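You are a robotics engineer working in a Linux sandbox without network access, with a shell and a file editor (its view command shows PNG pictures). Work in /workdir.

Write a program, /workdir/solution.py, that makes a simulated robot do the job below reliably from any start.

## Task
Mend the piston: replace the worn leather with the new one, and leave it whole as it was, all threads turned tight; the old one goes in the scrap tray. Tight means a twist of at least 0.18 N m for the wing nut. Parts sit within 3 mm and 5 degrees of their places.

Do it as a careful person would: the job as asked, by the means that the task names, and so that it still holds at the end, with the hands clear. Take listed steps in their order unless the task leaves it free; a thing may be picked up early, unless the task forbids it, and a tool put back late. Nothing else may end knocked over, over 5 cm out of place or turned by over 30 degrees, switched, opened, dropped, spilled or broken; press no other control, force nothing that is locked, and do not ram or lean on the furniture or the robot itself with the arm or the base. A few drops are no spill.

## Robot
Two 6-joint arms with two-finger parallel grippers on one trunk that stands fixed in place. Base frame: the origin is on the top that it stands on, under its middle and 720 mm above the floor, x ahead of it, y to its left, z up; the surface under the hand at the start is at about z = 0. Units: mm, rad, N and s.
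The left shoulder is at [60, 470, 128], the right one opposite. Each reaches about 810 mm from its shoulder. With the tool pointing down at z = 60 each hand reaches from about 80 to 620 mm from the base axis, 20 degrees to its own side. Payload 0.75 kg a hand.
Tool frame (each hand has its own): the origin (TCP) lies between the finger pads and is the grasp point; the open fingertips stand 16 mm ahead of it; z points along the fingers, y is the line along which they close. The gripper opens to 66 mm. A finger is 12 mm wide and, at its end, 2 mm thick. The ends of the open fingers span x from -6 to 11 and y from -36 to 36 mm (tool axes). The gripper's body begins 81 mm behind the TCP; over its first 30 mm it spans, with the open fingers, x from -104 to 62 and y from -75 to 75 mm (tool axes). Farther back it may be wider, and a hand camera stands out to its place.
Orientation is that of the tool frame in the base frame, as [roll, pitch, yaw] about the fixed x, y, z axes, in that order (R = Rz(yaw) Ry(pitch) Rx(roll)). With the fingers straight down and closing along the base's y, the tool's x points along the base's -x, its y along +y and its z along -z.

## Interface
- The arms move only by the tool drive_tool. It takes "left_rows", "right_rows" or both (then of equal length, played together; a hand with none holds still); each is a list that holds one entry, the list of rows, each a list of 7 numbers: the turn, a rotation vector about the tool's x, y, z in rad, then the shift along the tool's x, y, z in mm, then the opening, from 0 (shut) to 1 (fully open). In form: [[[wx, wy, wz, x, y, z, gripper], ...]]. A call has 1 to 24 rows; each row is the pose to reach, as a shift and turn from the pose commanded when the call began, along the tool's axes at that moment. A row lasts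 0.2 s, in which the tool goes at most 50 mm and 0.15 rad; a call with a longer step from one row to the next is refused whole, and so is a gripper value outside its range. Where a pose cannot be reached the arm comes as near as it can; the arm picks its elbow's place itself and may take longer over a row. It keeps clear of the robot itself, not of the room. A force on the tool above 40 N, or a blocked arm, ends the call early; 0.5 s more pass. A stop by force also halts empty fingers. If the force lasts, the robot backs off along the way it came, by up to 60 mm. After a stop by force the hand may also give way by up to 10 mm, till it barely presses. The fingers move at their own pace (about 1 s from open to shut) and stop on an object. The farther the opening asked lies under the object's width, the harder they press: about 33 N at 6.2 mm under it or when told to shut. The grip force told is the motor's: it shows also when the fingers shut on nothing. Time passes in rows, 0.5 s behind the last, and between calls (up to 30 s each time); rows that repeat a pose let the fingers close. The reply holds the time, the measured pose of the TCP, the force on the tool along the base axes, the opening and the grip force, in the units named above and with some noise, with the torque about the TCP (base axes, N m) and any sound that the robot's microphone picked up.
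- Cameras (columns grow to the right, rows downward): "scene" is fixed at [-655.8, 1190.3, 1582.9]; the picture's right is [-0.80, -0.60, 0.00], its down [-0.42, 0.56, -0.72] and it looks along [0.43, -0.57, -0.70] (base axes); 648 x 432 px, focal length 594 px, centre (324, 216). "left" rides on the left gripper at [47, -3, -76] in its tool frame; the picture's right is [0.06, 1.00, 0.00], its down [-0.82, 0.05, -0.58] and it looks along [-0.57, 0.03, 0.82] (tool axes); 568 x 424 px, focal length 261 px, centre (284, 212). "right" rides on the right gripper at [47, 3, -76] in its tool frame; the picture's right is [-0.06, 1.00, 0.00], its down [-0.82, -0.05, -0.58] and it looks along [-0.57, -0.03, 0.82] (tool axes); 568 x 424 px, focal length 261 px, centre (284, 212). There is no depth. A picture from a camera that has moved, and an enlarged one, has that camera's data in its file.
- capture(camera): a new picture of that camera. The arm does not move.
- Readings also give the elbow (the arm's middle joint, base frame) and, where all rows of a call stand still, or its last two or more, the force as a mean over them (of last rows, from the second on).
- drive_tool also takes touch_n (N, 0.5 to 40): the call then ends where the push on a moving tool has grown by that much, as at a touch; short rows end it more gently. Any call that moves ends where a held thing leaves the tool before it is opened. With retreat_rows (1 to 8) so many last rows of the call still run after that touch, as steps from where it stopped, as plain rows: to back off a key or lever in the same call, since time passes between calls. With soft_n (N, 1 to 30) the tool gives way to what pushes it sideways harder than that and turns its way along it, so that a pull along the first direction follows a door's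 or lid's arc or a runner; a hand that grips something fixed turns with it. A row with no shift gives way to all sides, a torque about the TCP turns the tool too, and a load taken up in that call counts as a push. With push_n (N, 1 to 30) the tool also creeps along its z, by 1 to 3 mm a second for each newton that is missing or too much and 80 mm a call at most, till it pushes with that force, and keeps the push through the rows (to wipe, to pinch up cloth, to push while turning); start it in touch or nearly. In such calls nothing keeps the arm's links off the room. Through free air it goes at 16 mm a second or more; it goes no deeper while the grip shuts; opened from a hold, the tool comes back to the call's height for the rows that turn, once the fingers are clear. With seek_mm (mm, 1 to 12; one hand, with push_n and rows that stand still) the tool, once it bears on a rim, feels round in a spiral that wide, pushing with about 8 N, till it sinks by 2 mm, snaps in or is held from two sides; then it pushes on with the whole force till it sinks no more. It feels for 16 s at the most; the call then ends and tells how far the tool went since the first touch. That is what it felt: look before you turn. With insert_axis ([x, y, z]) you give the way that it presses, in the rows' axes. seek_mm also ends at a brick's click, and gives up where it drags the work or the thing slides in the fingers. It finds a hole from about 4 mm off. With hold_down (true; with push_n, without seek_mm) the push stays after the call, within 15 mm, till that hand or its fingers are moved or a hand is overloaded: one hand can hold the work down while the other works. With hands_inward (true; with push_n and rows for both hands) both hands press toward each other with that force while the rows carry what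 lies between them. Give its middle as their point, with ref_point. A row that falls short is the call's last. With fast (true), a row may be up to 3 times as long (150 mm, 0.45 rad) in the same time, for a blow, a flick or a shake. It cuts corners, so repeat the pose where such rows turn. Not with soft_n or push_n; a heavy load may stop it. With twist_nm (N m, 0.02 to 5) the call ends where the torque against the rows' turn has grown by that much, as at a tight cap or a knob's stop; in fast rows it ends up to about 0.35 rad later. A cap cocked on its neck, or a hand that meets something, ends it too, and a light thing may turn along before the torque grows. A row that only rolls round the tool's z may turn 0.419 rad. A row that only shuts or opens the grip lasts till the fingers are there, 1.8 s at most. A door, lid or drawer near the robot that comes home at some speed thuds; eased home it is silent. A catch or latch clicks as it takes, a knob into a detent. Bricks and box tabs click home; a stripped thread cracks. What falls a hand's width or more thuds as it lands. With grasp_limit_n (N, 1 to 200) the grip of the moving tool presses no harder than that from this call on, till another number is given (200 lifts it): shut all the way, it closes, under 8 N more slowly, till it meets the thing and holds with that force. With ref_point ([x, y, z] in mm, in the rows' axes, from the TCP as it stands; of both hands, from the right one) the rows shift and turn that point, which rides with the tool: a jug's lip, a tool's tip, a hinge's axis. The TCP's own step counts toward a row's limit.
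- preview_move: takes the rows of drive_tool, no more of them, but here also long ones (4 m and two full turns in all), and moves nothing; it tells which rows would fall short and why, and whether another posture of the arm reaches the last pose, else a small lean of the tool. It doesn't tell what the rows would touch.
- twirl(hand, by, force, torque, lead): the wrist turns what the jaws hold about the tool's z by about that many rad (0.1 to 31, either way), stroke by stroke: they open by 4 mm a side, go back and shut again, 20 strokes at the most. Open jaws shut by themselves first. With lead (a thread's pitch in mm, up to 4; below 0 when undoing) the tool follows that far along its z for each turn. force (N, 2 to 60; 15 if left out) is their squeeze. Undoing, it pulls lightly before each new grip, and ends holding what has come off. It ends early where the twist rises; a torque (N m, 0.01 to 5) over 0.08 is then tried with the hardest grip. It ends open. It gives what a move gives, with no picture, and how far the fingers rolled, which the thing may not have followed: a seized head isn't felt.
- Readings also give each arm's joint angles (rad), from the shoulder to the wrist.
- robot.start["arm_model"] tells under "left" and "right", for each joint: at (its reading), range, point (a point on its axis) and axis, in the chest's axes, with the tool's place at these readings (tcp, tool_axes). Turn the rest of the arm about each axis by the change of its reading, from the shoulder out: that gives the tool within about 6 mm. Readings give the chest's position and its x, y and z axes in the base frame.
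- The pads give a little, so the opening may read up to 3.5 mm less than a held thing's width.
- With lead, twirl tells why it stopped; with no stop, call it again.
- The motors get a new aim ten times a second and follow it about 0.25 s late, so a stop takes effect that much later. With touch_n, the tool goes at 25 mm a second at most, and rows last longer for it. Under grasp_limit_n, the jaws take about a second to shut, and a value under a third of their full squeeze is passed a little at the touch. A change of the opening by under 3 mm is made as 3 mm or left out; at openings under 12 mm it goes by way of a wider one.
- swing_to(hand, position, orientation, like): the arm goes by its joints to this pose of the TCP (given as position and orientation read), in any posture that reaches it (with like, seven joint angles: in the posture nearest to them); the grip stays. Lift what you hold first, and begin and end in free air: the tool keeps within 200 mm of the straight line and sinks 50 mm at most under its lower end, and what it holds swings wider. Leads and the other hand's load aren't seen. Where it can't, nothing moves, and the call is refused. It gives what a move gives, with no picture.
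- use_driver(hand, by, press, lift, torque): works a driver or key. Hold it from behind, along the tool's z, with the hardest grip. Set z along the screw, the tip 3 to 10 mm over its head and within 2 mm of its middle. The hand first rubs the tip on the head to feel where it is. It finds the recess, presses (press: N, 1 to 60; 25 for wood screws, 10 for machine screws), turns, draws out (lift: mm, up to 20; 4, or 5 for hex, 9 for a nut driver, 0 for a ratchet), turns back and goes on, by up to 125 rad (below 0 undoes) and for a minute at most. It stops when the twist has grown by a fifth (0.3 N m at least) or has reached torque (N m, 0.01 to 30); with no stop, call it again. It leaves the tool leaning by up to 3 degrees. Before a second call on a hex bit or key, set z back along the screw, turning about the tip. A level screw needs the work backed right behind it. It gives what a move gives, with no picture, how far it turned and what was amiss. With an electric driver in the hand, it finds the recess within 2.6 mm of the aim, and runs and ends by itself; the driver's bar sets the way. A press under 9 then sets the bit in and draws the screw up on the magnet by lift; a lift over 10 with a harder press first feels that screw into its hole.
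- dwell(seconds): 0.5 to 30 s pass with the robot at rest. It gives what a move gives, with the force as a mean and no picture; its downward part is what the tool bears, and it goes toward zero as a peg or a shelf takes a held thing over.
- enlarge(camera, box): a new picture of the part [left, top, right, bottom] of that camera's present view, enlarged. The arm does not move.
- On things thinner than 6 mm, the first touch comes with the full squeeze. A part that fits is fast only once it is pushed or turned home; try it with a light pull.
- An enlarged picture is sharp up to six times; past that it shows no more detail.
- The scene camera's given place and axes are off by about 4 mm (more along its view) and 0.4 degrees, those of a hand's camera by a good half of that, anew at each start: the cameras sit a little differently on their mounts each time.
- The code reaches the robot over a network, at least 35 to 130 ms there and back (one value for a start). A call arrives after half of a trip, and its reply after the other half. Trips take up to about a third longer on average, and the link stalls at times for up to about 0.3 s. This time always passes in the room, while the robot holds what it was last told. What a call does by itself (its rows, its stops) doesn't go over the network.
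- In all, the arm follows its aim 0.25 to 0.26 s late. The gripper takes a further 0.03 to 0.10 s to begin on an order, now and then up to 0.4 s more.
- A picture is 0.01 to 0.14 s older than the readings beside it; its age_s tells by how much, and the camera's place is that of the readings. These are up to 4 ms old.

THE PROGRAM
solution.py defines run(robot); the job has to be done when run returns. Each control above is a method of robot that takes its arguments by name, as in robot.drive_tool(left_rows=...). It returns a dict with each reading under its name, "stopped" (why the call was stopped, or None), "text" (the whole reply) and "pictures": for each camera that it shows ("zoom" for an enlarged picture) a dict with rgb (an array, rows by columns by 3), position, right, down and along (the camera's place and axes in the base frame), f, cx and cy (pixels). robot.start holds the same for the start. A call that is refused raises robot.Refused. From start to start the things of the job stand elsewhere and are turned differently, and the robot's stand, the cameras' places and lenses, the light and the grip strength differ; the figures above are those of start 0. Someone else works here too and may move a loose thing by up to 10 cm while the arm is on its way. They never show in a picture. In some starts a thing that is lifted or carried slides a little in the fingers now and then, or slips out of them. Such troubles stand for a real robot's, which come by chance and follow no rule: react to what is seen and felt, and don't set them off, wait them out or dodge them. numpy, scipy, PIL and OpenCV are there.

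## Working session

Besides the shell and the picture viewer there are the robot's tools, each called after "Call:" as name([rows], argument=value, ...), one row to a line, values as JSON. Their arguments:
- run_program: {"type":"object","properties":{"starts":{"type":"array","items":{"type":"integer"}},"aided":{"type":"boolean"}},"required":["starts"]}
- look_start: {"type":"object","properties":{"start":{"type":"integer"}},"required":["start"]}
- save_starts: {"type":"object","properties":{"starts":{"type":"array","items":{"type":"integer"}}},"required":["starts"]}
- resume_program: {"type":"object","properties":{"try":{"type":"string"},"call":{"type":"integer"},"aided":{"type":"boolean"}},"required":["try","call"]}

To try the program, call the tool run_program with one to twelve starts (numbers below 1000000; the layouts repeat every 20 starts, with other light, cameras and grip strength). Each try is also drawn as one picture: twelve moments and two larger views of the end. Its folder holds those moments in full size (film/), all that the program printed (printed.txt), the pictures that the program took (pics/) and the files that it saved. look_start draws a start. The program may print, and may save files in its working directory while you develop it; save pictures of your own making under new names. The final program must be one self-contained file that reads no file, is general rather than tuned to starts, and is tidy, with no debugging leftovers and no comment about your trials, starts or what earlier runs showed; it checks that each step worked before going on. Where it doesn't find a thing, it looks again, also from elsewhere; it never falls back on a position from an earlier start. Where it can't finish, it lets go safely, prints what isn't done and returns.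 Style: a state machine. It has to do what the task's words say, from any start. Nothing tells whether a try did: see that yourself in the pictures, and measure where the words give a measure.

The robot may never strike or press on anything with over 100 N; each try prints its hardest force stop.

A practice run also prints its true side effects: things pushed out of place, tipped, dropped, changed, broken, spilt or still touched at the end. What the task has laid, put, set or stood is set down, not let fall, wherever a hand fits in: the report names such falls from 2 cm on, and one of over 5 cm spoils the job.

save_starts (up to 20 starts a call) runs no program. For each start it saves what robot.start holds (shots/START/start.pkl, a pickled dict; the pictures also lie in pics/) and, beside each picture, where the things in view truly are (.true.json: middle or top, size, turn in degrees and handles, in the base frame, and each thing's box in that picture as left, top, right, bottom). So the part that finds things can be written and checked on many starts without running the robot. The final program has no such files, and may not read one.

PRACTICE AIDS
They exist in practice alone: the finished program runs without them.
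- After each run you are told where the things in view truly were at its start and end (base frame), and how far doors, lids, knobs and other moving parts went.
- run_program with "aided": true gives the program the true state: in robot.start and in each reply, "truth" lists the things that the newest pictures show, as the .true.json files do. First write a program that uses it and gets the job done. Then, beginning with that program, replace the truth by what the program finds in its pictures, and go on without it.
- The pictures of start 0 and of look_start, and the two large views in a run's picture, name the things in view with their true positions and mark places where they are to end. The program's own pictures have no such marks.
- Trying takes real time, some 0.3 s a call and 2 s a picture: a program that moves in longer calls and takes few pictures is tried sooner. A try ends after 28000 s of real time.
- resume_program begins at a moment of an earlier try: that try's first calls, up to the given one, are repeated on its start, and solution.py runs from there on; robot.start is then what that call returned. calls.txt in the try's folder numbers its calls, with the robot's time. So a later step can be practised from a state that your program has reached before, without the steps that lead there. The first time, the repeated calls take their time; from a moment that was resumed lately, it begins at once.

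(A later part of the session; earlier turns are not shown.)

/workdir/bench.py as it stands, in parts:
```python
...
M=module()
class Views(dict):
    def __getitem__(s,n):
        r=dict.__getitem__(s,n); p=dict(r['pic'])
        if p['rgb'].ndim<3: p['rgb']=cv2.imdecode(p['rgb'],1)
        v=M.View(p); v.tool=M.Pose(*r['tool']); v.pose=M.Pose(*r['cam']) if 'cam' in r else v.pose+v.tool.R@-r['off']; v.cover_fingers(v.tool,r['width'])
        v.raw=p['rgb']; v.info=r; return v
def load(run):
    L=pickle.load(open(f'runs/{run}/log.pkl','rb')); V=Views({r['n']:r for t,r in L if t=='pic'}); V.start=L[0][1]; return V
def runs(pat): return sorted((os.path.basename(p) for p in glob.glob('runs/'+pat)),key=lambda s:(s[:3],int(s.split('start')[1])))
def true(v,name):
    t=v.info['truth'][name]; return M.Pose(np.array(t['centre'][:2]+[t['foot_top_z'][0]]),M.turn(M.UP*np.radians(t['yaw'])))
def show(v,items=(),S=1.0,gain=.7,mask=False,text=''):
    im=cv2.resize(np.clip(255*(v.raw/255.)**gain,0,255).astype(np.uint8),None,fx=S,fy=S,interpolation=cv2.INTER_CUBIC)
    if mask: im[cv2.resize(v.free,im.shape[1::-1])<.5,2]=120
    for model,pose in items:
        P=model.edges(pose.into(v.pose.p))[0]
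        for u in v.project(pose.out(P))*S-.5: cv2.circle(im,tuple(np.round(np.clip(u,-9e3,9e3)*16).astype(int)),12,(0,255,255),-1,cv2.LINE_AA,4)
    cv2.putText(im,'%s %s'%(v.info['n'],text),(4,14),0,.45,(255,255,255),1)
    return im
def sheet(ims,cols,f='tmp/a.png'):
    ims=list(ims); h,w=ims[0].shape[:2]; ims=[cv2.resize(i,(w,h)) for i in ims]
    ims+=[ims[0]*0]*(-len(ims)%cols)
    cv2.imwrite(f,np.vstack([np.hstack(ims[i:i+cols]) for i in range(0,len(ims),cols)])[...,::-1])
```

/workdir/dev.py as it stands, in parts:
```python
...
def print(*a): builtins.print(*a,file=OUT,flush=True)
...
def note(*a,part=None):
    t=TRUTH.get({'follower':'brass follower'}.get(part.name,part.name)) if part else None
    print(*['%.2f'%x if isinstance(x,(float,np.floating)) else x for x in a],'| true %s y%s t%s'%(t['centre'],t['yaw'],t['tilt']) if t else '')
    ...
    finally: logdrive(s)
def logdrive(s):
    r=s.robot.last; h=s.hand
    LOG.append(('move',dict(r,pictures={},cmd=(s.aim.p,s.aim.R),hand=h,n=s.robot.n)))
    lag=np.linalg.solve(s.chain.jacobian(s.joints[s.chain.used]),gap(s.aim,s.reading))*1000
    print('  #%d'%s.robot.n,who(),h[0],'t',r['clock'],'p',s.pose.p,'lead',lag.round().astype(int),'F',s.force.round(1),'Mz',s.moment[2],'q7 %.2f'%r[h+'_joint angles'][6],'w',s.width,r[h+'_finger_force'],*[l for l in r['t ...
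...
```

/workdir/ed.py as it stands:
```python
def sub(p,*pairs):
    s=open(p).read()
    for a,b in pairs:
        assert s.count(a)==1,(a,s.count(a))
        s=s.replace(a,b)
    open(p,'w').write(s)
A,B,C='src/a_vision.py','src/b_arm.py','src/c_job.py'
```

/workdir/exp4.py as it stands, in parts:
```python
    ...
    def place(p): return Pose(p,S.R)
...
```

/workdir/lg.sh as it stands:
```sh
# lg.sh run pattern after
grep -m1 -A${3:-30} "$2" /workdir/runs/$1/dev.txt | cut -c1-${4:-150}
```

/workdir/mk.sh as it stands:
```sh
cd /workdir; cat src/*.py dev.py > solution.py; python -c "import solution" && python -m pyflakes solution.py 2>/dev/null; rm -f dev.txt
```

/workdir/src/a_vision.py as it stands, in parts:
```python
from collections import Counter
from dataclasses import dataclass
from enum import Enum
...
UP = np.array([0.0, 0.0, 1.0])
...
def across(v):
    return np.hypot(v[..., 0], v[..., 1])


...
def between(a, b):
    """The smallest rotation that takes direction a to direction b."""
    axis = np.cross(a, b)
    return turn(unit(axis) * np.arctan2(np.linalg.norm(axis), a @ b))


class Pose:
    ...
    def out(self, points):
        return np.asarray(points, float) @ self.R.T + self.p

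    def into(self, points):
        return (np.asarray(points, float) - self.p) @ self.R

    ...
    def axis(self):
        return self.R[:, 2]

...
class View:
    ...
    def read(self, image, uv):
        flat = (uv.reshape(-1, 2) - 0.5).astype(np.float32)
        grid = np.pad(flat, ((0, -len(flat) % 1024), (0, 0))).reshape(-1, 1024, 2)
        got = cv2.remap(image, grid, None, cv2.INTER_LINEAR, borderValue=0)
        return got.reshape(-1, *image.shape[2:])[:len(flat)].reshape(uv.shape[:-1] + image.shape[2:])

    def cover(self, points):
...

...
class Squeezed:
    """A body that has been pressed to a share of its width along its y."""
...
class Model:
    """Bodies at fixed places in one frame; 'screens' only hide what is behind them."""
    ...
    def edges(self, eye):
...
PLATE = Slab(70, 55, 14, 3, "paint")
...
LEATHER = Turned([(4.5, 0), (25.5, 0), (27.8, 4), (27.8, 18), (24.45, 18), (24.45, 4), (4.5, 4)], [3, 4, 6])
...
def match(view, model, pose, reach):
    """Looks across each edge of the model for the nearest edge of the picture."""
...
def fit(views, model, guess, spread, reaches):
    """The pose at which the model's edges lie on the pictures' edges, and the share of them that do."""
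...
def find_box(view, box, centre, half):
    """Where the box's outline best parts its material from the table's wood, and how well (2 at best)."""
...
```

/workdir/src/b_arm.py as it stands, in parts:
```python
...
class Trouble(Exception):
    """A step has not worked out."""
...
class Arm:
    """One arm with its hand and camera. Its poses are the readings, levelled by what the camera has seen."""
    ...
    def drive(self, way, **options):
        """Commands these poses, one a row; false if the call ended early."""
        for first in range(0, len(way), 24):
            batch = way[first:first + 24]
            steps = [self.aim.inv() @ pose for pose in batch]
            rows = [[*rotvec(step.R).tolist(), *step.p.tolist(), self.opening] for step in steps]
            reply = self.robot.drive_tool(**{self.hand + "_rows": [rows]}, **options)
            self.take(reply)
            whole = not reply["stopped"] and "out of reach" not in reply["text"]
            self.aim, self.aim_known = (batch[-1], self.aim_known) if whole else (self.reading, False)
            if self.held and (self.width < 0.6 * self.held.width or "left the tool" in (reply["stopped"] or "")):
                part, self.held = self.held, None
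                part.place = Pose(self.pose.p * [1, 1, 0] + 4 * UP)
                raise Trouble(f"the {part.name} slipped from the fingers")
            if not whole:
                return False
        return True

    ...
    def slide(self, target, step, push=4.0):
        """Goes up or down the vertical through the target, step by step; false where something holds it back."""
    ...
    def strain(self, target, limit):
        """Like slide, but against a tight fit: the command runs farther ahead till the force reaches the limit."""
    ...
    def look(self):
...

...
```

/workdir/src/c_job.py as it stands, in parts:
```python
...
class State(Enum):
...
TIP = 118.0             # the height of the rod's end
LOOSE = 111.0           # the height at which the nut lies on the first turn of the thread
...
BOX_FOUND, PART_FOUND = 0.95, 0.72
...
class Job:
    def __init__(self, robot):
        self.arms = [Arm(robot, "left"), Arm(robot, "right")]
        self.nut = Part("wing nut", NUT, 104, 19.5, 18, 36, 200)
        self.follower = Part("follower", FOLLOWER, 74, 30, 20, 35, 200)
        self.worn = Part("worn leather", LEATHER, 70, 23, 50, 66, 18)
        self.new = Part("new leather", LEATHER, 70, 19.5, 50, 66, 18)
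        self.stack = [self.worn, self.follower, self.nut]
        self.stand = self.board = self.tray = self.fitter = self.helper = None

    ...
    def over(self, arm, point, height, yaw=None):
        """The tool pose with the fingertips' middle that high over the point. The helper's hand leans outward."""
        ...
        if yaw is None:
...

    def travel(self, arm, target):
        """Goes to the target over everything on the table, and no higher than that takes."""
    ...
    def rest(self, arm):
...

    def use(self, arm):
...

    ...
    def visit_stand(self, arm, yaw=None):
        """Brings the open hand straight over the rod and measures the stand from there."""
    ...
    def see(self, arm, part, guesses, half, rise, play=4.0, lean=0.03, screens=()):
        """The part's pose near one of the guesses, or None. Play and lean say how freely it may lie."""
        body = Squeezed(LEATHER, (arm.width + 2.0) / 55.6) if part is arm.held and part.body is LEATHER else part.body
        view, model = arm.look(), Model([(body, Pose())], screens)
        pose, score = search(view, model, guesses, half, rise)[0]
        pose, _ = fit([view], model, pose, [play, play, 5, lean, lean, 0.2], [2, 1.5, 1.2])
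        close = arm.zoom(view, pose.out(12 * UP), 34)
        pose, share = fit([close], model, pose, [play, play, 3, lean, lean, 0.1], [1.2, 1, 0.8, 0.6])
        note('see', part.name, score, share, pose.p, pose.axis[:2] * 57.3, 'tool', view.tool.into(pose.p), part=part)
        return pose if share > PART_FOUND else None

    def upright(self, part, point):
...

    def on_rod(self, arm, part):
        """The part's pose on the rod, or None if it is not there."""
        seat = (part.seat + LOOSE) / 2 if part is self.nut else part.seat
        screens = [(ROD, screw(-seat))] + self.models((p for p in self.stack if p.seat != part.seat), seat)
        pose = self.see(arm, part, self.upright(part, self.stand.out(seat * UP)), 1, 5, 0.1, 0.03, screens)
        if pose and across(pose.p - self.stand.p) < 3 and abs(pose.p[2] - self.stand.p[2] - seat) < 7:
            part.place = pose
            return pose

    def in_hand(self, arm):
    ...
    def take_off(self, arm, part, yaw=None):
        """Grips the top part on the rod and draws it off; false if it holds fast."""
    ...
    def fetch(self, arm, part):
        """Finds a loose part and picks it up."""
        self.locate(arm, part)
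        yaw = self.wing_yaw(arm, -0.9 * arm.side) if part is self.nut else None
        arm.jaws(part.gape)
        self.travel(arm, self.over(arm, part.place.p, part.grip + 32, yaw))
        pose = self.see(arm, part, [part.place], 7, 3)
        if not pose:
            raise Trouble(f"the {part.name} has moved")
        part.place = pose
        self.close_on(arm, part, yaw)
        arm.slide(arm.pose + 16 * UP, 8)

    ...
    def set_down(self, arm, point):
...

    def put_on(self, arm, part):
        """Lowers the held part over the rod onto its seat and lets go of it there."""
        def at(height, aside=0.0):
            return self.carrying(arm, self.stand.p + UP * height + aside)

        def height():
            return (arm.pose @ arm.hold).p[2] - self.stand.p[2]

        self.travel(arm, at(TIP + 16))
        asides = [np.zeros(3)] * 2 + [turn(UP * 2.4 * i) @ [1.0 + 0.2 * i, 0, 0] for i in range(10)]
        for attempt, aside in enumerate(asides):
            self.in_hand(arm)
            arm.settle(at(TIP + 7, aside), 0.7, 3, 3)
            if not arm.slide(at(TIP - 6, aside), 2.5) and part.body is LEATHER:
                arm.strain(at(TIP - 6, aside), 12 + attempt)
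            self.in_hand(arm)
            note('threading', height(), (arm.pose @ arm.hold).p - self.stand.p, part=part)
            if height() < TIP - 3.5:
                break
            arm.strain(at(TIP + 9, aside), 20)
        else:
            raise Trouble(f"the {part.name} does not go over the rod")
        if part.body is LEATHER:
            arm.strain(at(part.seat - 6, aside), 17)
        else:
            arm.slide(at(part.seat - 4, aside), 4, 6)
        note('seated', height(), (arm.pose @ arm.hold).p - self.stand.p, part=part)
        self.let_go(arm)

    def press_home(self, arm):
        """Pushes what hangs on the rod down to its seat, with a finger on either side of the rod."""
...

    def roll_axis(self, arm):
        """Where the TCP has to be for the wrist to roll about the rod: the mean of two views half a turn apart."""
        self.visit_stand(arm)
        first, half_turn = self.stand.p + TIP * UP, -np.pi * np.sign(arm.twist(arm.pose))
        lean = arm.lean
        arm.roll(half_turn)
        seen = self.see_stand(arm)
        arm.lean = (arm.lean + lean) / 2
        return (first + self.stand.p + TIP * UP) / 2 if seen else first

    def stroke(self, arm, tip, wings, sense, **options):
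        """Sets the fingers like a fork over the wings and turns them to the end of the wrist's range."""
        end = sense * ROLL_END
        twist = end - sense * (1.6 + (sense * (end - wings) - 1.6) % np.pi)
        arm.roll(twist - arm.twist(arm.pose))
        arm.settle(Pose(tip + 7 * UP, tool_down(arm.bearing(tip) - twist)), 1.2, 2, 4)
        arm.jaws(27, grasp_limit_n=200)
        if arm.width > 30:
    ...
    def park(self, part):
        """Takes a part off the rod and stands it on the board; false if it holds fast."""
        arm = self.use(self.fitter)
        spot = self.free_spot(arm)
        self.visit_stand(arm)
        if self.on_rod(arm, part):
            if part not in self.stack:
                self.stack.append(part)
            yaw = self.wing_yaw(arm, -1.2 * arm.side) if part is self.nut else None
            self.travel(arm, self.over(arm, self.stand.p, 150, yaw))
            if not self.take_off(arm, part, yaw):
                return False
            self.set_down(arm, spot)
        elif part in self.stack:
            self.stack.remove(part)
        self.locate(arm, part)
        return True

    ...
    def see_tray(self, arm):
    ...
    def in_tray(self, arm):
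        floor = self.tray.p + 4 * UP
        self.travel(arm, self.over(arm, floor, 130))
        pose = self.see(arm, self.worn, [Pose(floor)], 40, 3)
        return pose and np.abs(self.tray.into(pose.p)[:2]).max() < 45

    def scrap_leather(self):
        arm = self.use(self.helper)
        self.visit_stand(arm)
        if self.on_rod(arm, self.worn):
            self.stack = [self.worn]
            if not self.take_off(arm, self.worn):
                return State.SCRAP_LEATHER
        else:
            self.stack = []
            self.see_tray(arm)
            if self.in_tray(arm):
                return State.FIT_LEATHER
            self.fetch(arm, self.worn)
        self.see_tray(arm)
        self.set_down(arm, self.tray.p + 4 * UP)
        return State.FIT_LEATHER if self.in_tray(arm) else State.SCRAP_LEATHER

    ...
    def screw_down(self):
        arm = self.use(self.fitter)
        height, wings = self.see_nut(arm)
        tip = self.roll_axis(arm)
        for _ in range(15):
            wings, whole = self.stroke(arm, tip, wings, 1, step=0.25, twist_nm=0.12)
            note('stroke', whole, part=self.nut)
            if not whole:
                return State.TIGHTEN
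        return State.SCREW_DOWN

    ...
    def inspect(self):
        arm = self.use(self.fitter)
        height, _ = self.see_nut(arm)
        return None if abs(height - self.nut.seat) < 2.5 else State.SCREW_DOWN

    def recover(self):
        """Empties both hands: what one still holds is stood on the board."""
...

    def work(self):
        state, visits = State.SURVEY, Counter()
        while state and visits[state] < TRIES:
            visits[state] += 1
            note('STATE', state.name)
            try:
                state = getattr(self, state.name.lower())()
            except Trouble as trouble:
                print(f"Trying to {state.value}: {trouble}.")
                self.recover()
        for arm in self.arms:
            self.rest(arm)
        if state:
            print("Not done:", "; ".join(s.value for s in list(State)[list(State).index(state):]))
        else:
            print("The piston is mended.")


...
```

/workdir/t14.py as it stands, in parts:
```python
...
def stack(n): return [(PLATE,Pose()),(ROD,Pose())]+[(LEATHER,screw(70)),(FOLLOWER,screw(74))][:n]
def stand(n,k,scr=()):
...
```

```bash
cd /workdir; for r in runs/020_*; do echo == $r; grep -E "^(Trying|Not done|The piston|threading|seated|tighten|plate only|real|scan)" $r/dev.txt | cut -c1-110 | sed 's/true \[[^]]*\]/&/'; grep "^STATE" $r/dev.txt | cut -c7-12 | tr '\n' ' '; echo; grep "^see new leather" $r/dev.txt | cut -c1-150 | tail -3; done
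```

```text
== runs/020_start0
scan new leather 0.93 0.96 0.99 [ 293.07 -202.15    5.46] | true [290.0, -202.0, 17.0] y136.0 t0
threading 111.92 [ -0.03   0.6  111.92] | true [273.0, -16.0, 122.0] y138.0 t1
seated 63.21 [ 1.32  1.19 63.21] | true [274.0, -15.0, 79.0] y136.0 t0
scan follower 0.68 0.86 0.91 [ 284.91 -219.67    5.93] | true [280.0, -220.0, 23.0] y-155.0 t0
threading 111.51 [  0.38  -0.78 111.51] | true [273.0, -17.0, 128.0] y-155.0 t0
seated 71.90 [ 0.46  0.94 71.9 ] | true [273.0, -15.0, 89.0] y-156.0 t0
threading 110.35 [  0.5    0.16 110.35] | true [274.0, -16.0, 122.0] y-177.0 t0
seated 110.34 [  0.53   0.29 110.34] | true [274.0, -16.0, 122.0] y-177.0 t0
tighten 0.09 | true [274.0, -16.0, 115.0] y164.0 t0
tighten 0.04 | true [274.0, -16.0, 115.0] y164.0 t0
tighten -0.04 | true [274.0, -16.0, 115.0] y164.0 t0
tighten 0.12 | true [274.0, -16.0, 115.0] y164.0 t0
tighten 0.30 | true [274.0, -16.0, 115.0] y163.0 t0
tighten 0.29 | true [274.0, -16.0, 115.0] y163.0 t0
tighten 0.34 | true [274.0, -16.0, 115.0] y163.0 t0
tighten 0.27 | true [274.0, -16.0, 115.0] y162.0 t0
tighten 0.25 | true [274.0, -16.0, 115.0] y162.0 t0
tighten 0.27 | true [274.0, -16.0, 115.0] y162.0 t0
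tighten 0.45 | true [274.0, -16.0, 115.0] y162.0 t0
The piston is mended.
real 991 cpu 28
SURVEY UNSCRE PARK_N PARK_F SCRAP_ FIT_LE FIT_LE FIT_FO FIT_FO FIT_NU FIT_NU SCREW_ TIGHTE INSPEC 
see new leather 0.71 0.95 [273.78 -11.65 135.94] [ 1.11 -0.19] tool [ 2.54 -0.02 17.97] | true [273.0, -15.0, 145.0] y138.0 t1
see new leather 0.69 0.95 [273.22 -11.71 113.51] [ 0.03 -0.59] tool [ 2.54 -0.02 18.02] | true [273.0, -16.0, 122.0] y138.0 t1
see new leather 0.96 0.99 [273.31 -12.05  70.93] [0.39 1.55] tool [ 4.23 -3.13 82.32] | true [274.0, -15.0, 79.0] y135.0 t0
== runs/020_start1
scan new leather 0.95 0.97 0.99 [ 271.98 -210.11    8.58] | true [275.0, -207.0, 17.0] y-74.0 t0
Trying to take the follower off: the follower slipped from the fingers.
threading 113.05 [  0.25   0.43 113.05] | true [225.0, -10.0, 124.0] y-75.0 t0
seated 93.94 [ 0.35  0.51 93.94] | true [225.0, -10.0, 105.0] y-74.0 t1
plate only 0.85 [224.21 -13.31 121.89] 
threading 111.66 [  0.21  -0.18 111.66] | true [225.0, -9.0, 122.0] y-72.0 t0
seated 68.45 [ 0.15  0.8  68.45] | true [225.0, -9.0, 79.0] y-72.0 t0
threading 110.33 [ -0.01   0.37 110.33] | true [224.0, -10.0, 127.0] y-110.0 t0
seated 71.43 [ 0.45  0.14 71.43] | true [225.0, -10.0, 89.0] y-110.0 t0
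threading 109.16 [  0.78   0.27 109.16] | true [225.0, -10.0, 122.0] y-176.0 t0
seated 109.06 [  0.7    0.28 109.06] | true [225.0, -10.0, 122.0] y-177.0 t0
tighten 0.08 | true [225.0, -10.0, 115.0] y166.0 t0
tighten 0.09 | true [225.0, -10.0, 115.0] y160.0 t0
tighten 0.06 | true [225.0, -10.0, 115.0] y157.0 t0
tighten 0.18 | true [225.0, -10.0, 115.0] y153.0 t0
tighten 0.08 | true [225.0, -10.0, 115.0] y151.0 t0
tighten 0.02 | true [225.0, -10.0, 115.0] y150.0 t0
tighten 0.02 | true [225.0, -10.0, 115.0] y150.0 t0
tighten 0.22 | true [225.0, -10.0, 115.0] y150.0 t0
tighten 0.27 | true [225.0, -10.0, 115.0] y149.0 t0
tighten 0.31 | true [225.0, -10.0, 115.0] y149.0 t0
tighten 0.34 | true [225.0, -10.0, 115.0] y148.0 t0
tighten 0.43 | true [225.0, -10.0, 115.0] y148.0 t0
The piston is mended.
real 1062 cpu 31
SURVEY UNSCRE PARK_N PARK_F PARK_F SCRAP_ FIT_LE FIT_LE FIT_LE FIT_FO FIT_FO FIT_NU FIT_NU SCREW_ TIGHTE INSPEC 
see new leather 0.76 0.97 [224.33 -12.28 138.76] [-0.44  0.5 ] tool [ 3.86 -0.25 20.71] | true [225.0, -8.0, 145.0] y-72.0 t1
see new leather 0.75 0.98 [224.42 -13.49 115.55] [0.02 0.22] tool [ 3.88 -0.34 20.8 ] | true [225.0, -9.0, 122.0] y-72.0 t0
see new leather 0.92 0.97 [224.08 -11.79  72.95] [-0.18 -2.38] tool [ 4.83 -0.33 84.04] | true [225.0, -9.0, 79.0] y-71.0 t0
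== runs/020_start4
scan new leather 0.94 0.96 0.99 [ 267.45 -198.23    7.26] | true [268.0, -197.0, 17.0] y78.0 t0
threading 110.95 [  0.49   0.05 110.95] | true [190.0, -49.0, 122.0] y78.0 t0
seated 63.64 [ 0.72  0.84 63.64] | true [190.0, -48.0, 79.0] y76.0 t0
threading 109.46 [  0.22  -0.69 109.46] | true [189.0, -50.0, 126.0] y-88.0 t1
seated 71.26 [ 0.46  0.57 71.26] | true [190.0, -48.0, 89.0] y-88.0 t0
threading 110.12 [  0.55   0.4  110.12] | true [190.0, -49.0, 122.0] y-177.0 t0
seated 110.01 [  0.59   0.4  110.01] | true [190.0, -49.0, 122.0] y-177.0 t0
tighten 0.11 | true [190.0, -49.0, 115.0] y102.0 t0
tighten 0.04 | true [190.0, -49.0, 115.0] y102.0 t0
tighten -0.01 | true [190.0, -49.0, 115.0] y102.0 t0
tighten 0.11 | true [190.0, -49.0, 115.0] y102.0 t0
tighten 0.29 | true [190.0, -49.0, 115.0] y102.0 t0
tighten 0.32 | true [190.0, -49.0, 115.0] y101.0 t0
tighten 0.30 | true [190.0, -49.0, 115.0] y101.0 t0
tighten 0.28 | true [190.0, -49.0, 115.0] y101.0 t0
tighten 0.24 | true [190.0, -49.0, 115.0] y101.0 t0
tighten 0.25 | true [190.0, -49.0, 115.0] y101.0 t0
tighten 0.37 | true [190.0, -49.0, 115.0] y101.0 t0
The piston is mended.
real 968 cpu 27
SURVEY UNSCRE PARK_N PARK_F SCRAP_ FIT_LE FIT_LE FIT_FO FIT_FO FIT_NU FIT_NU SCREW_ TIGHTE INSPEC 
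see new leather 0.76 0.99 [190.62 -51.13 132.07] [ 0.22 -0.04] tool [ 2.73 -0.04 19.93] | true [189.0, -49.0, 141.0] y78.0 t0
see new leather 0.74 0.99 [191.37 -50.29 113.59] [-0.2  -0.08] tool [ 2.76 -0.1  19.92] | true [190.0, -49.0, 122.0] y78.0 t0
see new leather 0.94 0.99 [190.56 -50.41  71.85] [1.09 1.72] tool [ 4.07 -2.8  80.98] | true [190.0, -48.0, 79.0] y75.0 t0
== runs/020_start7
scan new leather 0.98 0.96 0.99 [ 316.32 -183.34    6.38] | true [320.0, -190.0, 17.0] y149.0 t0
threading 111.64 [  0.23  -1.38 111.64] | true [198.0, -19.0, 127.0] y148.0 t2
seated 64.24 [ 0.85  0.34 64.24] | true [199.0, -17.0, 80.0] y149.0 t2
threading 115.79 [ -0.51   0.8  115.79] | true [198.0, -17.0, 133.0] y-99.0 t1
threading 112.31 [  0.08  -0.28 112.31] | true [199.0, -18.0, 130.0] y-99.0 t1
seated 71.30 [ 0.89  0.68 71.3 ] | true [200.0, -17.0, 89.0] y-99.0 t0
threading 111.69 [  0.92   0.6  111.69] | true [199.0, -17.0, 125.0] y178.0 t1
seated 109.08 [  1.06   0.21 109.08] | true [200.0, -18.0, 122.0] y177.0 t0
tighten 0.18 | true [200.0, -18.0, 115.0] y149.0 t0
tighten 0.13 | true [200.0, -18.0, 115.0] y149.0 t0
tighten 0.05 | true [200.0, -18.0, 115.0] y146.0 t0
tighten 0.03 | true [200.0, -18.0, 115.0] y146.0 t0
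tighten 0.26 | true [200.0, -18.0, 115.0] y146.0 t0
tighten 0.37 | true [200.0, -18.0, 115.0] y146.0 t0
The piston is mended.
real 896 cpu 28
SURVEY UNSCRE PARK_N PARK_F SCRAP_ FIT_LE FIT_LE FIT_FO FIT_FO FIT_NU FIT_NU SCREW_ TIGHTE INSPEC 
see new leather 0.75 0.80 [196.43 -13.21 129.3 ] [ 1.36 -0.78] tool [ 0.94  0.1  24.07] | true [199.0, -18.0, 142.0] y148.0 t0
see new leather 0.71 0.77 [196.13 -14.49 113.68] [0.21 0.43] tool [ 0.97  0.08 24.14] | true [198.0, -19.0, 127.0] y148.0 t2
see new leather 0.93 0.96 [195.77 -13.21  71.83] [-2.58  0.65] tool [ 3.33 -2.57 80.79] | true [199.0, -17.0, 80.0] y149.0 t2
```

```bash
cd /workdir && grep -B12 -A32 -m1 "^Trying" runs/020_start1/dev.txt | cut -c1-175 | grep -v "^stand" | sed 's/lead \[[^]]*\]//' | head -40; echo; sh lg.sh 020_start1 "^threading" 16 150
```

```text
  #186 slide<close_on<take_off r t 263.0 p [227.6 -14.2 121.3]  F [3.5 7.5 1.3] Mz -0.04 q7 1.20 w 34.8 0.3
  #187 slide<close_on<take_off r t 264.2 p [227.1 -13.9 113.4]  F [0.3 1.6 1.7] Mz -0.01 q7 1.20 w 34.8 0.0
  #188 slide<close_on<take_off r t 265.4 p [227.3 -12.4 105.7]  F [0.9 1.8 2.4] Mz -0.05 q7 1.20 w 34.8 0.0
  #189 settle<close_on<take_off r t 266.6 p [226.  -13.9 105.5]  F [1.6 3.1 0.1] Mz -0.05 q7 1.20 w 34.8 0.0
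  #190 settle<close_on<take_off r t 267.8 p [226.8 -14.1 106. ]  F [ 1.9  4.4 -1.1] Mz -0.02 q7 1.20 w 34.8 0.1
  #191 jaws<close_on<take_off r t 268.9 p [226.9 -13.4 106.6]  F [ 0.6  1.6 -0.3] Mz -0.04 q7 1.20 w 20.7 31.9
  #192 slide<take_off<park r t 270.2 p [227.2 -12.8 111.7]  F [-0.3 -1.9 -4. ] Mz -0.02 q7 1.20 w 20.7 32.5
  #193 slide<take_off<park r t 271.4 p [226.7 -12.4 115.6]  F [-0.4 -1.1 -4. ] Mz -0.01 q7 1.19 w 20.7 32.3
  #194 slide<take_off<park r t 272.6 p [226.8 -12.5 120.1]  F [-1.4 -0.8 -4.6] Mz 0.02 q7 1.20 w 20.7 31.9
  #195 slide<take_off<park r t 273.8 p [226.9 -12.6 123.5]  F [-0.3 -1.  -5.1] Mz -0.03 q7 1.19 w 20.7 31.8
  #196 slide<take_off<park r t 275.0 p [227.2 -12.7 128.7]  F [-0.5  0.1 -4.1] Mz -0.02 q7 1.20 w 20.7 31.6
  #197 slide<take_off<park r t 276.4 p [228.1 -12.4 136.6]  F [ 2.1  1.1 -1.3] Mz 0.01 q7 1.20 w 0.0 25.1 stopped in row 3 (right hand): the held thing left 
Trying to take the follower off: the follower slipped from the fingers.
  #198 jaws<recover<work r t 277.7 p [227.9 -12.6 136.8]  F [-0.6 -1.7 -1.4] Mz 0.0 q7 1.20 w 36.1 0.1
  #199 slide<recover<work r t 278.9 p [228.4 -11.3 153.8]  F [-0.4 -1.  -2.3] Mz -0.06 q7 1.21 w 36.1 0.1
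  #200 slide<recover<work r t 280.1 p [228.4 -11.4 170.1]  F [-2.4 -6.7 -1.9] Mz 0.0 q7 1.21 w 36.1 0.0
  #201 jaws<recover<work r t 281.3 p [228.6 -11.2 170.3]  F [-1.4 -3.9 -1. ] Mz 0.02 q7 1.20 w 66.0 0.1
STATE PARK_FOLLOWER 
  #202 travel<free_spot<park r t 282.7 p [228.2 -12.  221. ]  F [-3.1 -7.2 -3.9] Mz -0.02 q7 1.21 w 66.0 0.1
  #204 travel<free_spot<park r t 284.9 p [236.2 -63.8 219.5]  F [2.7 8.4 3.4] Mz -0.01 q7 1.15 w 66.0 0.0
  #205 travel<free_spot<park r t 286.3 p [ 242.3 -115.2  221.3]  F [3.4 6.2 2.9] Mz -0.02 q7 1.08 w 66.0 0.0
  #206 travel<free_spot<park r t 287.7 p [ 247.7 -167.9  219.3]  F [2.  6.1 1.7] Mz -0.06 q7 1.00 w 66.0 0.1
  #207 travel<free_spot<park r t 289.5 p [ 256.1 -216.7  299.4]  F [-0.7  0.  -3.2] Mz -0.02 q7 0.90 w 66.0 0.0
spot 1.62 [ 296. -220.    0.] 78.00 32.87 [ 356.3  -196.01   11.67] 
  #209 travel<visit_stand<park r t 292.1 p [ 246.8 -149.2  179.6]  F [-0.7  0.   2.3] Mz 0.0 q7 1.02 w 66.0 0.1
  #210 travel<visit_stand<park r t 293.7 p [236.7 -80.7 177.5]  F [-2.8 -6.6 -3. ] Mz 0.01 q7 1.13 w 66.0 0.0
  #211 travel<visit_stand<park r t 295.3 p [228.7 -14.8 175.5]  F [-2.5 -8.9 -3.3] Mz -0.04 q7 1.21 w 66.0 0.0
  #214 travel<visit_stand<park r t 297.4 p [225.  -12.5 150.2]  F [0.5 1.3 2.7] Mz -0.05 q7 1.20 w 66.0 0.0
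see follower 0.77 0.96 [223.82 -13.23  75.4 ] [ 0.16 -0.29] tool [ 0.54 -1.25 74.1 ] | true [224.0, -10.0, 89.0] y-107.0 t0
  #219 travel<park<park_follower r t 299.8 p [226.1 -11.8 152.9]  F [-1.1 -2.  -1.9] Mz -0.01 q7 1.21 w 66.0 0.2
  #220 jaws<take_off<park r t 301.0 p [226.1 -12.3 153.5]  F [-1.  -1.6 -3.2] Mz -0.02 q7 1.21 w 35.0 0.0
  #221 slide<close_on<take_off r t 302.2 p [227.3 -11.8 145.2]  F [3.2 9.5 1. ] Mz 0.0 q7 1.21 w 35.0 0.0
  #222 slide<close_on<take_off r t 303.4 p [226.  -15.1 134.3]  F [0.3 1.8 2.1] Mz 0.0 q7 1.20 w 35.0 0.1
  #223 slide<close_on<take_off r t 304.6 p [225.4 -13.8 123.6]  F [1.2 0.3 2.5] Mz -0.05 q7 1.21 w 35.0 0.0
  #224 slide<close_on<take_off r t 305.8 p [225.4 -13.4 113.9]  F [-0.2  1.4  2.7] Mz -0.01 q7 1.20 w 35.0 0.1
  #225 slide<close_on<take_off r t 307.0 p [225.9 -13.1 104.2]  F [0.8 1.8 2. ] Mz -0.03 q7 1.21 w 35.0 0.1
  #226 settle<close_on<take_off r t 308.2 p [227.  -13.4 104.3]  F [ 0.8  2.  -1.6] Mz 0.02 q7 1.20 w 35.0 0.2
  #227 jaws<close_on<take_off r t 309.4 p [226.8 -13.4 104.9]  F [ 0.1  0.3 -0.5] Mz -0.05 q7 1.19 w 19.8 32.7
  #228 slide<take_off<park r t 310.6 p [227.  -13.1 107.9]  F [ 0.2  0.1 -3.5] Mz 0.01 q7 1.19 w 19.8 31.7
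  #229 slide<take_off<park r t 311.8 p [227.1 -13.7 111.3]  F [ 1.4 -1.2 -3.8] Mz 0.0 q7 1.20 w 19.8 31.7

threading 113.05 [  0.25   0.43 113.05] | true [225.0, -10.0, 124.0] y-75.0 t0
  #376 strain<put_on<fit_part r t 477.2 p [226.5 -13.  133.2] lead [ 3  0  6 -5 -3 -1] F [0.4 1.2 6.7] Mz -0.03 q7 1.20 w 48.8 18.1
  #377 strain<put_on<fit_part r t 478.4 p [226.6 -13.5 126.5] lead [ 3 -4  9 -1 -6 -2] F [0.7 1.6 6. ] Mz 0.03 q7 1.20 w 48.8 18.1
  #378 strain<put_on<fit_part r t 479.6 p [226.2 -12.8 122.9] lead [ -1 -13  12   5 -10  -8] F [0.7 1.6 6. ] Mz 0.0 q7 1.20 w 48.8 17.7
  #379 strain<put_on<fit_part r t 480.8 p [226.2 -12.9 118.9] lead [ 0 -1  8  0 -8  0] F [ 0.9 -0.1  7.2] Mz 0.0 q7 1.19 w 48.8 17.7
  #380 strain<put_on<fit_part r t 482.0 p [226.3 -12.8 118. ] lead [  1   3  15  -1 -16  -7] F [-0.9 -1.6 15.9] Mz -0.04 q7 1.21 w 48.8 17.4
  #381 strain<put_on<fit_part r t 483.2 p [226.4 -12.9 117.4] lead [  0  10  23   4 -27  -6] F [ 0.6 -2.4 19.7] Mz -0.07 q7 1.20 w 48.4 17.4
seated 93.94 [ 0.35  0.51 93.94] | true [225.0, -10.0, 105.0] y-74.0 t1
  #382 let_go<put_on<fit_part r t 484.4 p [226.6 -12.9 117.3] lead [  1 -12  -4  -2   0  -5] F [-1.4 -2.5  0.2] Mz -0.02 q7 1.20 w 48.8 17.5
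  #383 jaws<let_go<put_on r t 485.4 p [226.6 -12.8 117.3] lead [  1 -13  -3  -2   0   0] F [-0.8 -2.4  0.1] Mz -0.02 q7 1.20 w 65.8 0.1
  #384 slide<let_go<put_on r t 486.6 p [227.4 -10.8 131. ] lead [  1 -44   1  -1  -7  -1] F [-1.1 -3.1 -2.3] Mz -0.02 q7 1.20 w 65.8 0.0
  #385 slide<let_go<put_on r t 487.8 p [226.8 -11.4 140.9] lead [  0 -53   0  -2  -8  -8] F [-0.6 -0.1 -3.9] Mz -0.04 q7 1.20 w 65.8 0.0
STATE FIT_LEATHER 
  #386 travel<visit_stand<fit_part r t 489.0 p [226.6 -12.3 154.9] lead [ -2 -44 -13  -1   5  -4] F [ 0.1  0.7 -1.5] Mz -0.03 q7 1.21 w 65.8 0.1
stand 0.96 0.66 [227.97 -13.12 122.44] [1.88 0.06] 
plate only 0.85 [224.21 -13.31 121.89] 
see new leather 0.62 0.59 [224.2  -11.82  80.03] [-1.69  0.64] tool [ 2.55 -0.31 75.52] | true [225.0, -10.0, 105.0] y-74.0 t1
```

```bash
cd /workdir && cat > t22.py <<'E'
from bench import *
ims=[]
for run in runs('020*'):
    V=load(run); I=lambda n: dict.__getitem__(V,n)
    ns=[n for n in V if I(n)['who'].startswith('zoom<see<in_hand') and I(n)['width']>40]
    for n in ns[1:2]:
        v=V[n]; res=[]
        t=v.info['truth']['new leather']
        R=v.tool.R@np.diag([-1,1,-1.]); R=M.between(R[:,2],M.UP)@R
        g=M.Pose(v.tool.out([2.8,0,19.5]),R)
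        print(run,n,v.info['width'],t['centre'],t['tilt'],v.tool.p)
        for sy in np.arange(.86,1.0,.01):
            m=M.Model([(M.Squeezed(M.LEATHER,sy),M.Pose())])
            p,sh=M.fit([v],m,g,[4,4,4,.1,.1,.05],[2.5,1.5,1.2,1,.8,.6,.5])
            J,e,w=M.match(v,m,p,.8)
            res.append((np.sum(w*np.minimum(np.abs(e),.5))/w.sum(),sy,sy*55.6-v.info['width'],sh,p,m))
        res.sort(key=lambda r:r[0])
        for r in res[:3]: print('   %.3f sy %.2f off %.1f sh %.2f'%r[:4],v.tool.into(r[4].p),r[4].axis[:2]*57.3)
        ims.append(show(v,[(res[0][5],res[0][4])],S=1))
sheet(ims,2)
E
python t22.py
```

```text
020_start0 332 49.2 [273.0, -15.0, 145.0] 1 [276.41 -11.62 153.89]
   0.071 sy 0.93 off 2.5 sh 0.95 [ 2.15 -0.01 18.54] [ 0.54 -0.33]
   0.079 sy 0.92 off 2.0 sh 0.95 [ 2.5  -0.01 18.  ] [ 0.99 -0.25]
   0.083 sy 0.94 off 3.1 sh 0.95 [ 1.76 -0.02 19.12] [ 0.  -0.4]
020_start1 368 48.8 [225.0, -8.0, 145.0] 0 [226.37 -11.62 157.79]
   0.084 sy 0.92 off 2.4 sh 0.96 [ 1.74 -0.31 19.93] [-0.38  0.46]
   0.089 sy 0.91 off 1.8 sh 0.96 [ 2.14 -0.3  19.36] [0.17 0.51]
   0.092 sy 0.93 off 2.9 sh 0.96 [ 1.31 -0.34 20.52] [-0.99  0.48]
020_start4 328 49.2 [189.0, -49.0, 141.0] 0 [193.5  -51.   151.89]
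   0.056 sy 0.92 off 2.0 sh 0.99 [ 2.84  0.02 19.81] [ 0.2  -0.48]
   0.065 sy 0.93 off 2.5 sh 0.99 [ 2.44  0.03 20.38] [-0.42 -0.48]
   0.068 sy 0.91 off 1.4 sh 0.99 [ 3.23  0.03 19.25] [ 0.81 -0.53]
020_start7 319 50.9 [199.0, -18.0, 142.0] 0 [197.34 -13.3  153.28]
   0.091 sy 0.92 off 0.3 sh 0.92 [ 1.96  0.05 18.91] [0.49 0.07]
   0.095 sy 0.93 off 0.8 sh 0.90 [ 1.52  0.02 19.52] [-0.09  0.  ]
   0.101 sy 0.94 off 1.4 sh 0.90 [ 1.04  0.02 20.17] [-0.71 -0.15]
```

```bash
cd /workdir && cat > t24.py <<'E'
from bench import *
for run in runs('020*')+runs('017*'):
    V=load(run); I=lambda n: dict.__getitem__(V,n)
    ns=[n for n in V if I(n)['who'].startswith('look<see<in_hand') and I(n)['hand']=='right' and n>300]
    out=[]
    for n in ns:
        v=V[n]; t=true(v,'clamped piston rod')
        w=v.info['width']; r=29 if w>40 else 23; h=19.5 if w>40 else 30 if w>19.3 else 19.5
        a=np.linspace(0,6.28,16)
        v.cover(np.vstack([v.tool.out(np.c_[2.5+r*np.cos(a),r*np.sin(a),0*a+z]) for z in (h,h-(18 if w>40 else 6))]))
        p,s=M.find_box(v,M.PLATE,t.p,110)
        out.append('%d:%.2f(%d)'%(w,s,M.across(p.p-t.p)))
    print(run,*out)
E
python t24.py
```

```text
020_start0 49:1.58(4) 49:1.53(4) 19:1.50(4) 19:1.43(4) 17:1.48(4) 17:1.44(4)
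020_start1 48:1.43(4) 48:1.41(4) 48:1.47(4) 48:1.45(4) 19:1.40(4) 19:1.37(4) 17:1.38(4) 17:1.39(4)
020_start4 49:1.66(2) 49:1.61(2) 21:1.75(2) 21:1.70(2) 17:1.73(2) 17:1.60(2)
020_start7 50:1.55(5) 50:1.51(7) 21:1.60(5) 21:1.63(5) 21:1.57(5) 21:1.55(5) 17:1.63(5) 17:1.63(5)
017_start2 53:1.79(4) 53:1.79(4) 21:1.79(4) 17:1.80(4) 17:1.80(4)
017_start4 51:1.57(2)
```

```bash
cd /workdir && python - <<'E'
from ed import *
sub(B,('''part.place = Pose(self.pose.p * [1, 1, 0] + 4 * UP)''','''part.place = Pose((self.pose @ self.hold).p * [1, 1, 0] + 4 * UP)'''))
sub(C,('''        body = Squeezed(LEATHER, (arm.width + 2.0) / 55.6) if part is arm.held and part.body is LEATHER else part.body
''','''        body = Squeezed(LEATHER, 0.92) if part is arm.held and part.body is LEATHER else part.body
'''),
('''        self.arms = [Arm(robot, "left"), Arm(robot, "right")]
''','''        self.arms, self.mishaps = [Arm(robot, "left"), Arm(robot, "right")], (Trouble, robot.Refused)
'''),
('''        pose = self.see(arm, part, self.upright(part, self.stand.out(seat * UP)), 1, 5, 0.1, 0.03, screens)
        if pose and across(pose.p - self.stand.p) < 3 and abs(pose.p[2] - self.stand.p[2] - seat) < 7:
            part.place = pose
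            return pose
''','''        play, rise = (0.1, 7) if part is self.nut else (0.5, 3)
        pose = self.see(arm, part, self.upright(part, self.stand.out(seat * UP)), 1, 5, play, 0.03, screens)
        if pose:
            off = self.stand.into(pose.p) - seat * UP
            if across(off) < 3 and abs(off[2]) < rise and across(pose.axis) < 0.1:
                part.place = pose
                return pose

    def seated(self, arm, part):
        """Whether the part is on its seat. A leather that was left higher up the rod is pushed home first."""
        self.visit_stand(arm)
        there = self.on_rod(arm, part)
        if not there and part.body is LEATHER and across(part.place.p - self.stand.p) < 15:
            self.press_home(arm)
            self.visit_stand(arm)
            there = self.on_rod(arm, part)
        self.stack = [p for p in self.stack if p is not part] + [part] * bool(there)
        return bool(there)

    def check_stand(self, arm):
        """Makes sure, past the part in the hand, that the stand has not been moved."""
        view, pose = arm.look(), arm.pose @ arm.hold
        view.cover(pose.out(Model([(arm.held.body, Pose())]).edges(pose.into(view.pose.p))[0]))
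        pose, score = find_box(view, PLATE, self.stand.p, 110)
        if score < BOX_FOUND or across(pose.p - self.stand.p) > 15:
            raise Trouble("the stand is not where it was")
'''),
('''        self.travel(arm, at(TIP + 16))
''','''        self.travel(arm, at(TIP + 16))
        self.check_stand(arm)
'''),
('''        if part.body is LEATHER:
            arm.strain(at(part.seat - 6, aside), 17)
        else:
            arm.slide(at(part.seat - 4, aside), 4, 6)
''','''        for aside in asides[1:6]:
            if part.body is LEATHER:
                arm.strain(at(part.seat - 5, aside), 16)
            else:
                arm.slide(at(part.seat - 4, aside), 4, 6)
            if height() < (LOOSE if part is self.nut else part.seat) + 1.5:
                break
            note('caught', height(), part=part)
            arm.strain(at(min(height() + 4, TIP - 4), aside), 16)
'''),
('''        self.visit_stand(arm)
        if self.on_rod(arm, part):
            if part not in self.stack:
                self.stack.append(part)
            yaw =''','''        if self.seated(arm, part):
            yaw ='''),
('''        elif part in self.stack:
            self.stack.remove(part)
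        self.locate''','''        self.locate'''),
('''        self.visit_stand(arm)
        self.new.place = self.scan''','''        self.visit_stand(arm)
        for part in self.stack:
            part.place = self.stand + part.seat * UP
        self.new.place = self.scan'''),
('''        floor = self.tray.p + 4 * UP
        self.travel(arm, self.over(arm, floor, 130))
''','''        self.see_tray(arm)
        floor = self.tray.p + 4 * UP
'''),
('''        self.visit_stand(arm)
        if self.on_rod(arm, self.worn):
            self.stack = [self.worn]
            if not self.take_off(arm, self.worn):
                return State.SCRAP_LEATHER
        else:
            self.stack = []
            self.see_tray(arm)
            if self.in_tray(arm):
                return State.FIT_LEATHER
            self.fetch(arm, self.worn)
        self.see_tray(arm)
        self.set_down(arm, self.tray.p + 4 * UP)
        return State.FIT_LEATHER if self.in_tray(arm) else State.SCRAP_LEATHER
''','''        if self.worn in self.stack and self.seated(arm, self.worn):
            self.take_off(arm, self.worn)
        elif self.in_tray(arm):
            return State.INSPECT if self.nut in self.stack else State.FIT_LEATHER
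        else:
            self.fetch(arm, self.worn)
        if arm.held:
            self.see_tray(arm)
            self.set_down(arm, self.tray.p + 4 * UP)
        return State.SCRAP_LEATHER
'''),
('''        self.visit_stand(arm)
        loose = part.place
        if not self.on_rod(arm, part):
            part.place = loose
            self.stack = [p for p in self.stack if p is not part]
            self.fetch(arm, part)
            self.put_on(arm, part)
            self.stack.append(part)
            return False
        if part not in self.stack:
            self.stack.append(part)
        return True
''','''        if self.seated(arm, part):
            return True
        self.fetch(arm, part)
        self.put_on(arm, part)
        self.stack.append(part)
        return False
'''),
("step=0.25, twist_nm=0.12","step=0.15, twist_nm=0.12"),
('''        return None if abs(height - self.nut.seat) < 2.5 else State.SCREW_DOWN
''','''        if abs(height - self.nut.seat) > 2.5:
            return State.SCREW_DOWN
        return None if self.in_tray(self.use(self.helper)) else State.SCRAP_LEATHER
'''),
('''        state, visits = State.SURVEY, Counter()
''','''        state, visits, upset = State.SURVEY, Counter(), False
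'''),
('''                state = getattr(self, state.name.lower())()
            except Trouble as trouble:
                print(f"Trying to {state.value}: {trouble}.")
                self.recover()
        for arm in self.arms:
            self.rest(arm)
''','''                if upset:
                    self.recover()
                state, upset = getattr(self, state.name.lower())(), False
            except self.mishaps as mishap:
                print(f"Trying to {state.value}: {mishap}.")
                upset = True
        for step in (self.recover, self.withdraw):
            with suppress(*self.mishaps):
                step()
'''),
('''    def work(self):''','''    def withdraw(self):
        for arm in self.arms:
            self.rest(arm)

    def work(self):'''),
)
sub(A,("from dataclasses","from contextlib import suppress\nfrom dataclasses"))
s=open('dev.py').read()
s=s.replace("def logdrive(s):\n    r=s.robot.last; h=s.hand\n","def logdrive(s):\n    r=s.robot.last; h=s.hand\n    if h+'_joint angles' not in r: return\n")
open('dev.py','w').write(s)
E
cat > ov.sh <<'E'
# ov.sh runprefix : one-glance overview of runs
for r in $(ls -d /workdir/runs/$1_* | sort -t t -k3 -n); do echo "== $(basename $r) $(grep '^STATE' $r/dev.txt | awk '{split($2,a,"_"); printf "%s%s ", substr(a[1],1,2), substr(a[2],1,1)}') thr:$(grep -c ^threading $r/dev.txt) tw:$(grep ^tighten $r/dev.txt | tail -1 | cut -d' ' -f2) $(grep -c '^The piston is mended' $r/dev.txt)"
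grep -E "^(Trying|Not done|plate only|caught|Traceback)" $r/dev.txt | cut -c1-120 | uniq | head -${2:-5}; grep "^scan" $r/dev.txt | awk '{print $2}' | uniq -c | tail -n +2 | head -3;  grep -E "^  #" $r/dev.txt | grep -iE "sound|heard|thud|crack|click" | cut -c1-40,120-260 | head -3; done
E
sh mk.sh
```

```text
(no output)
```

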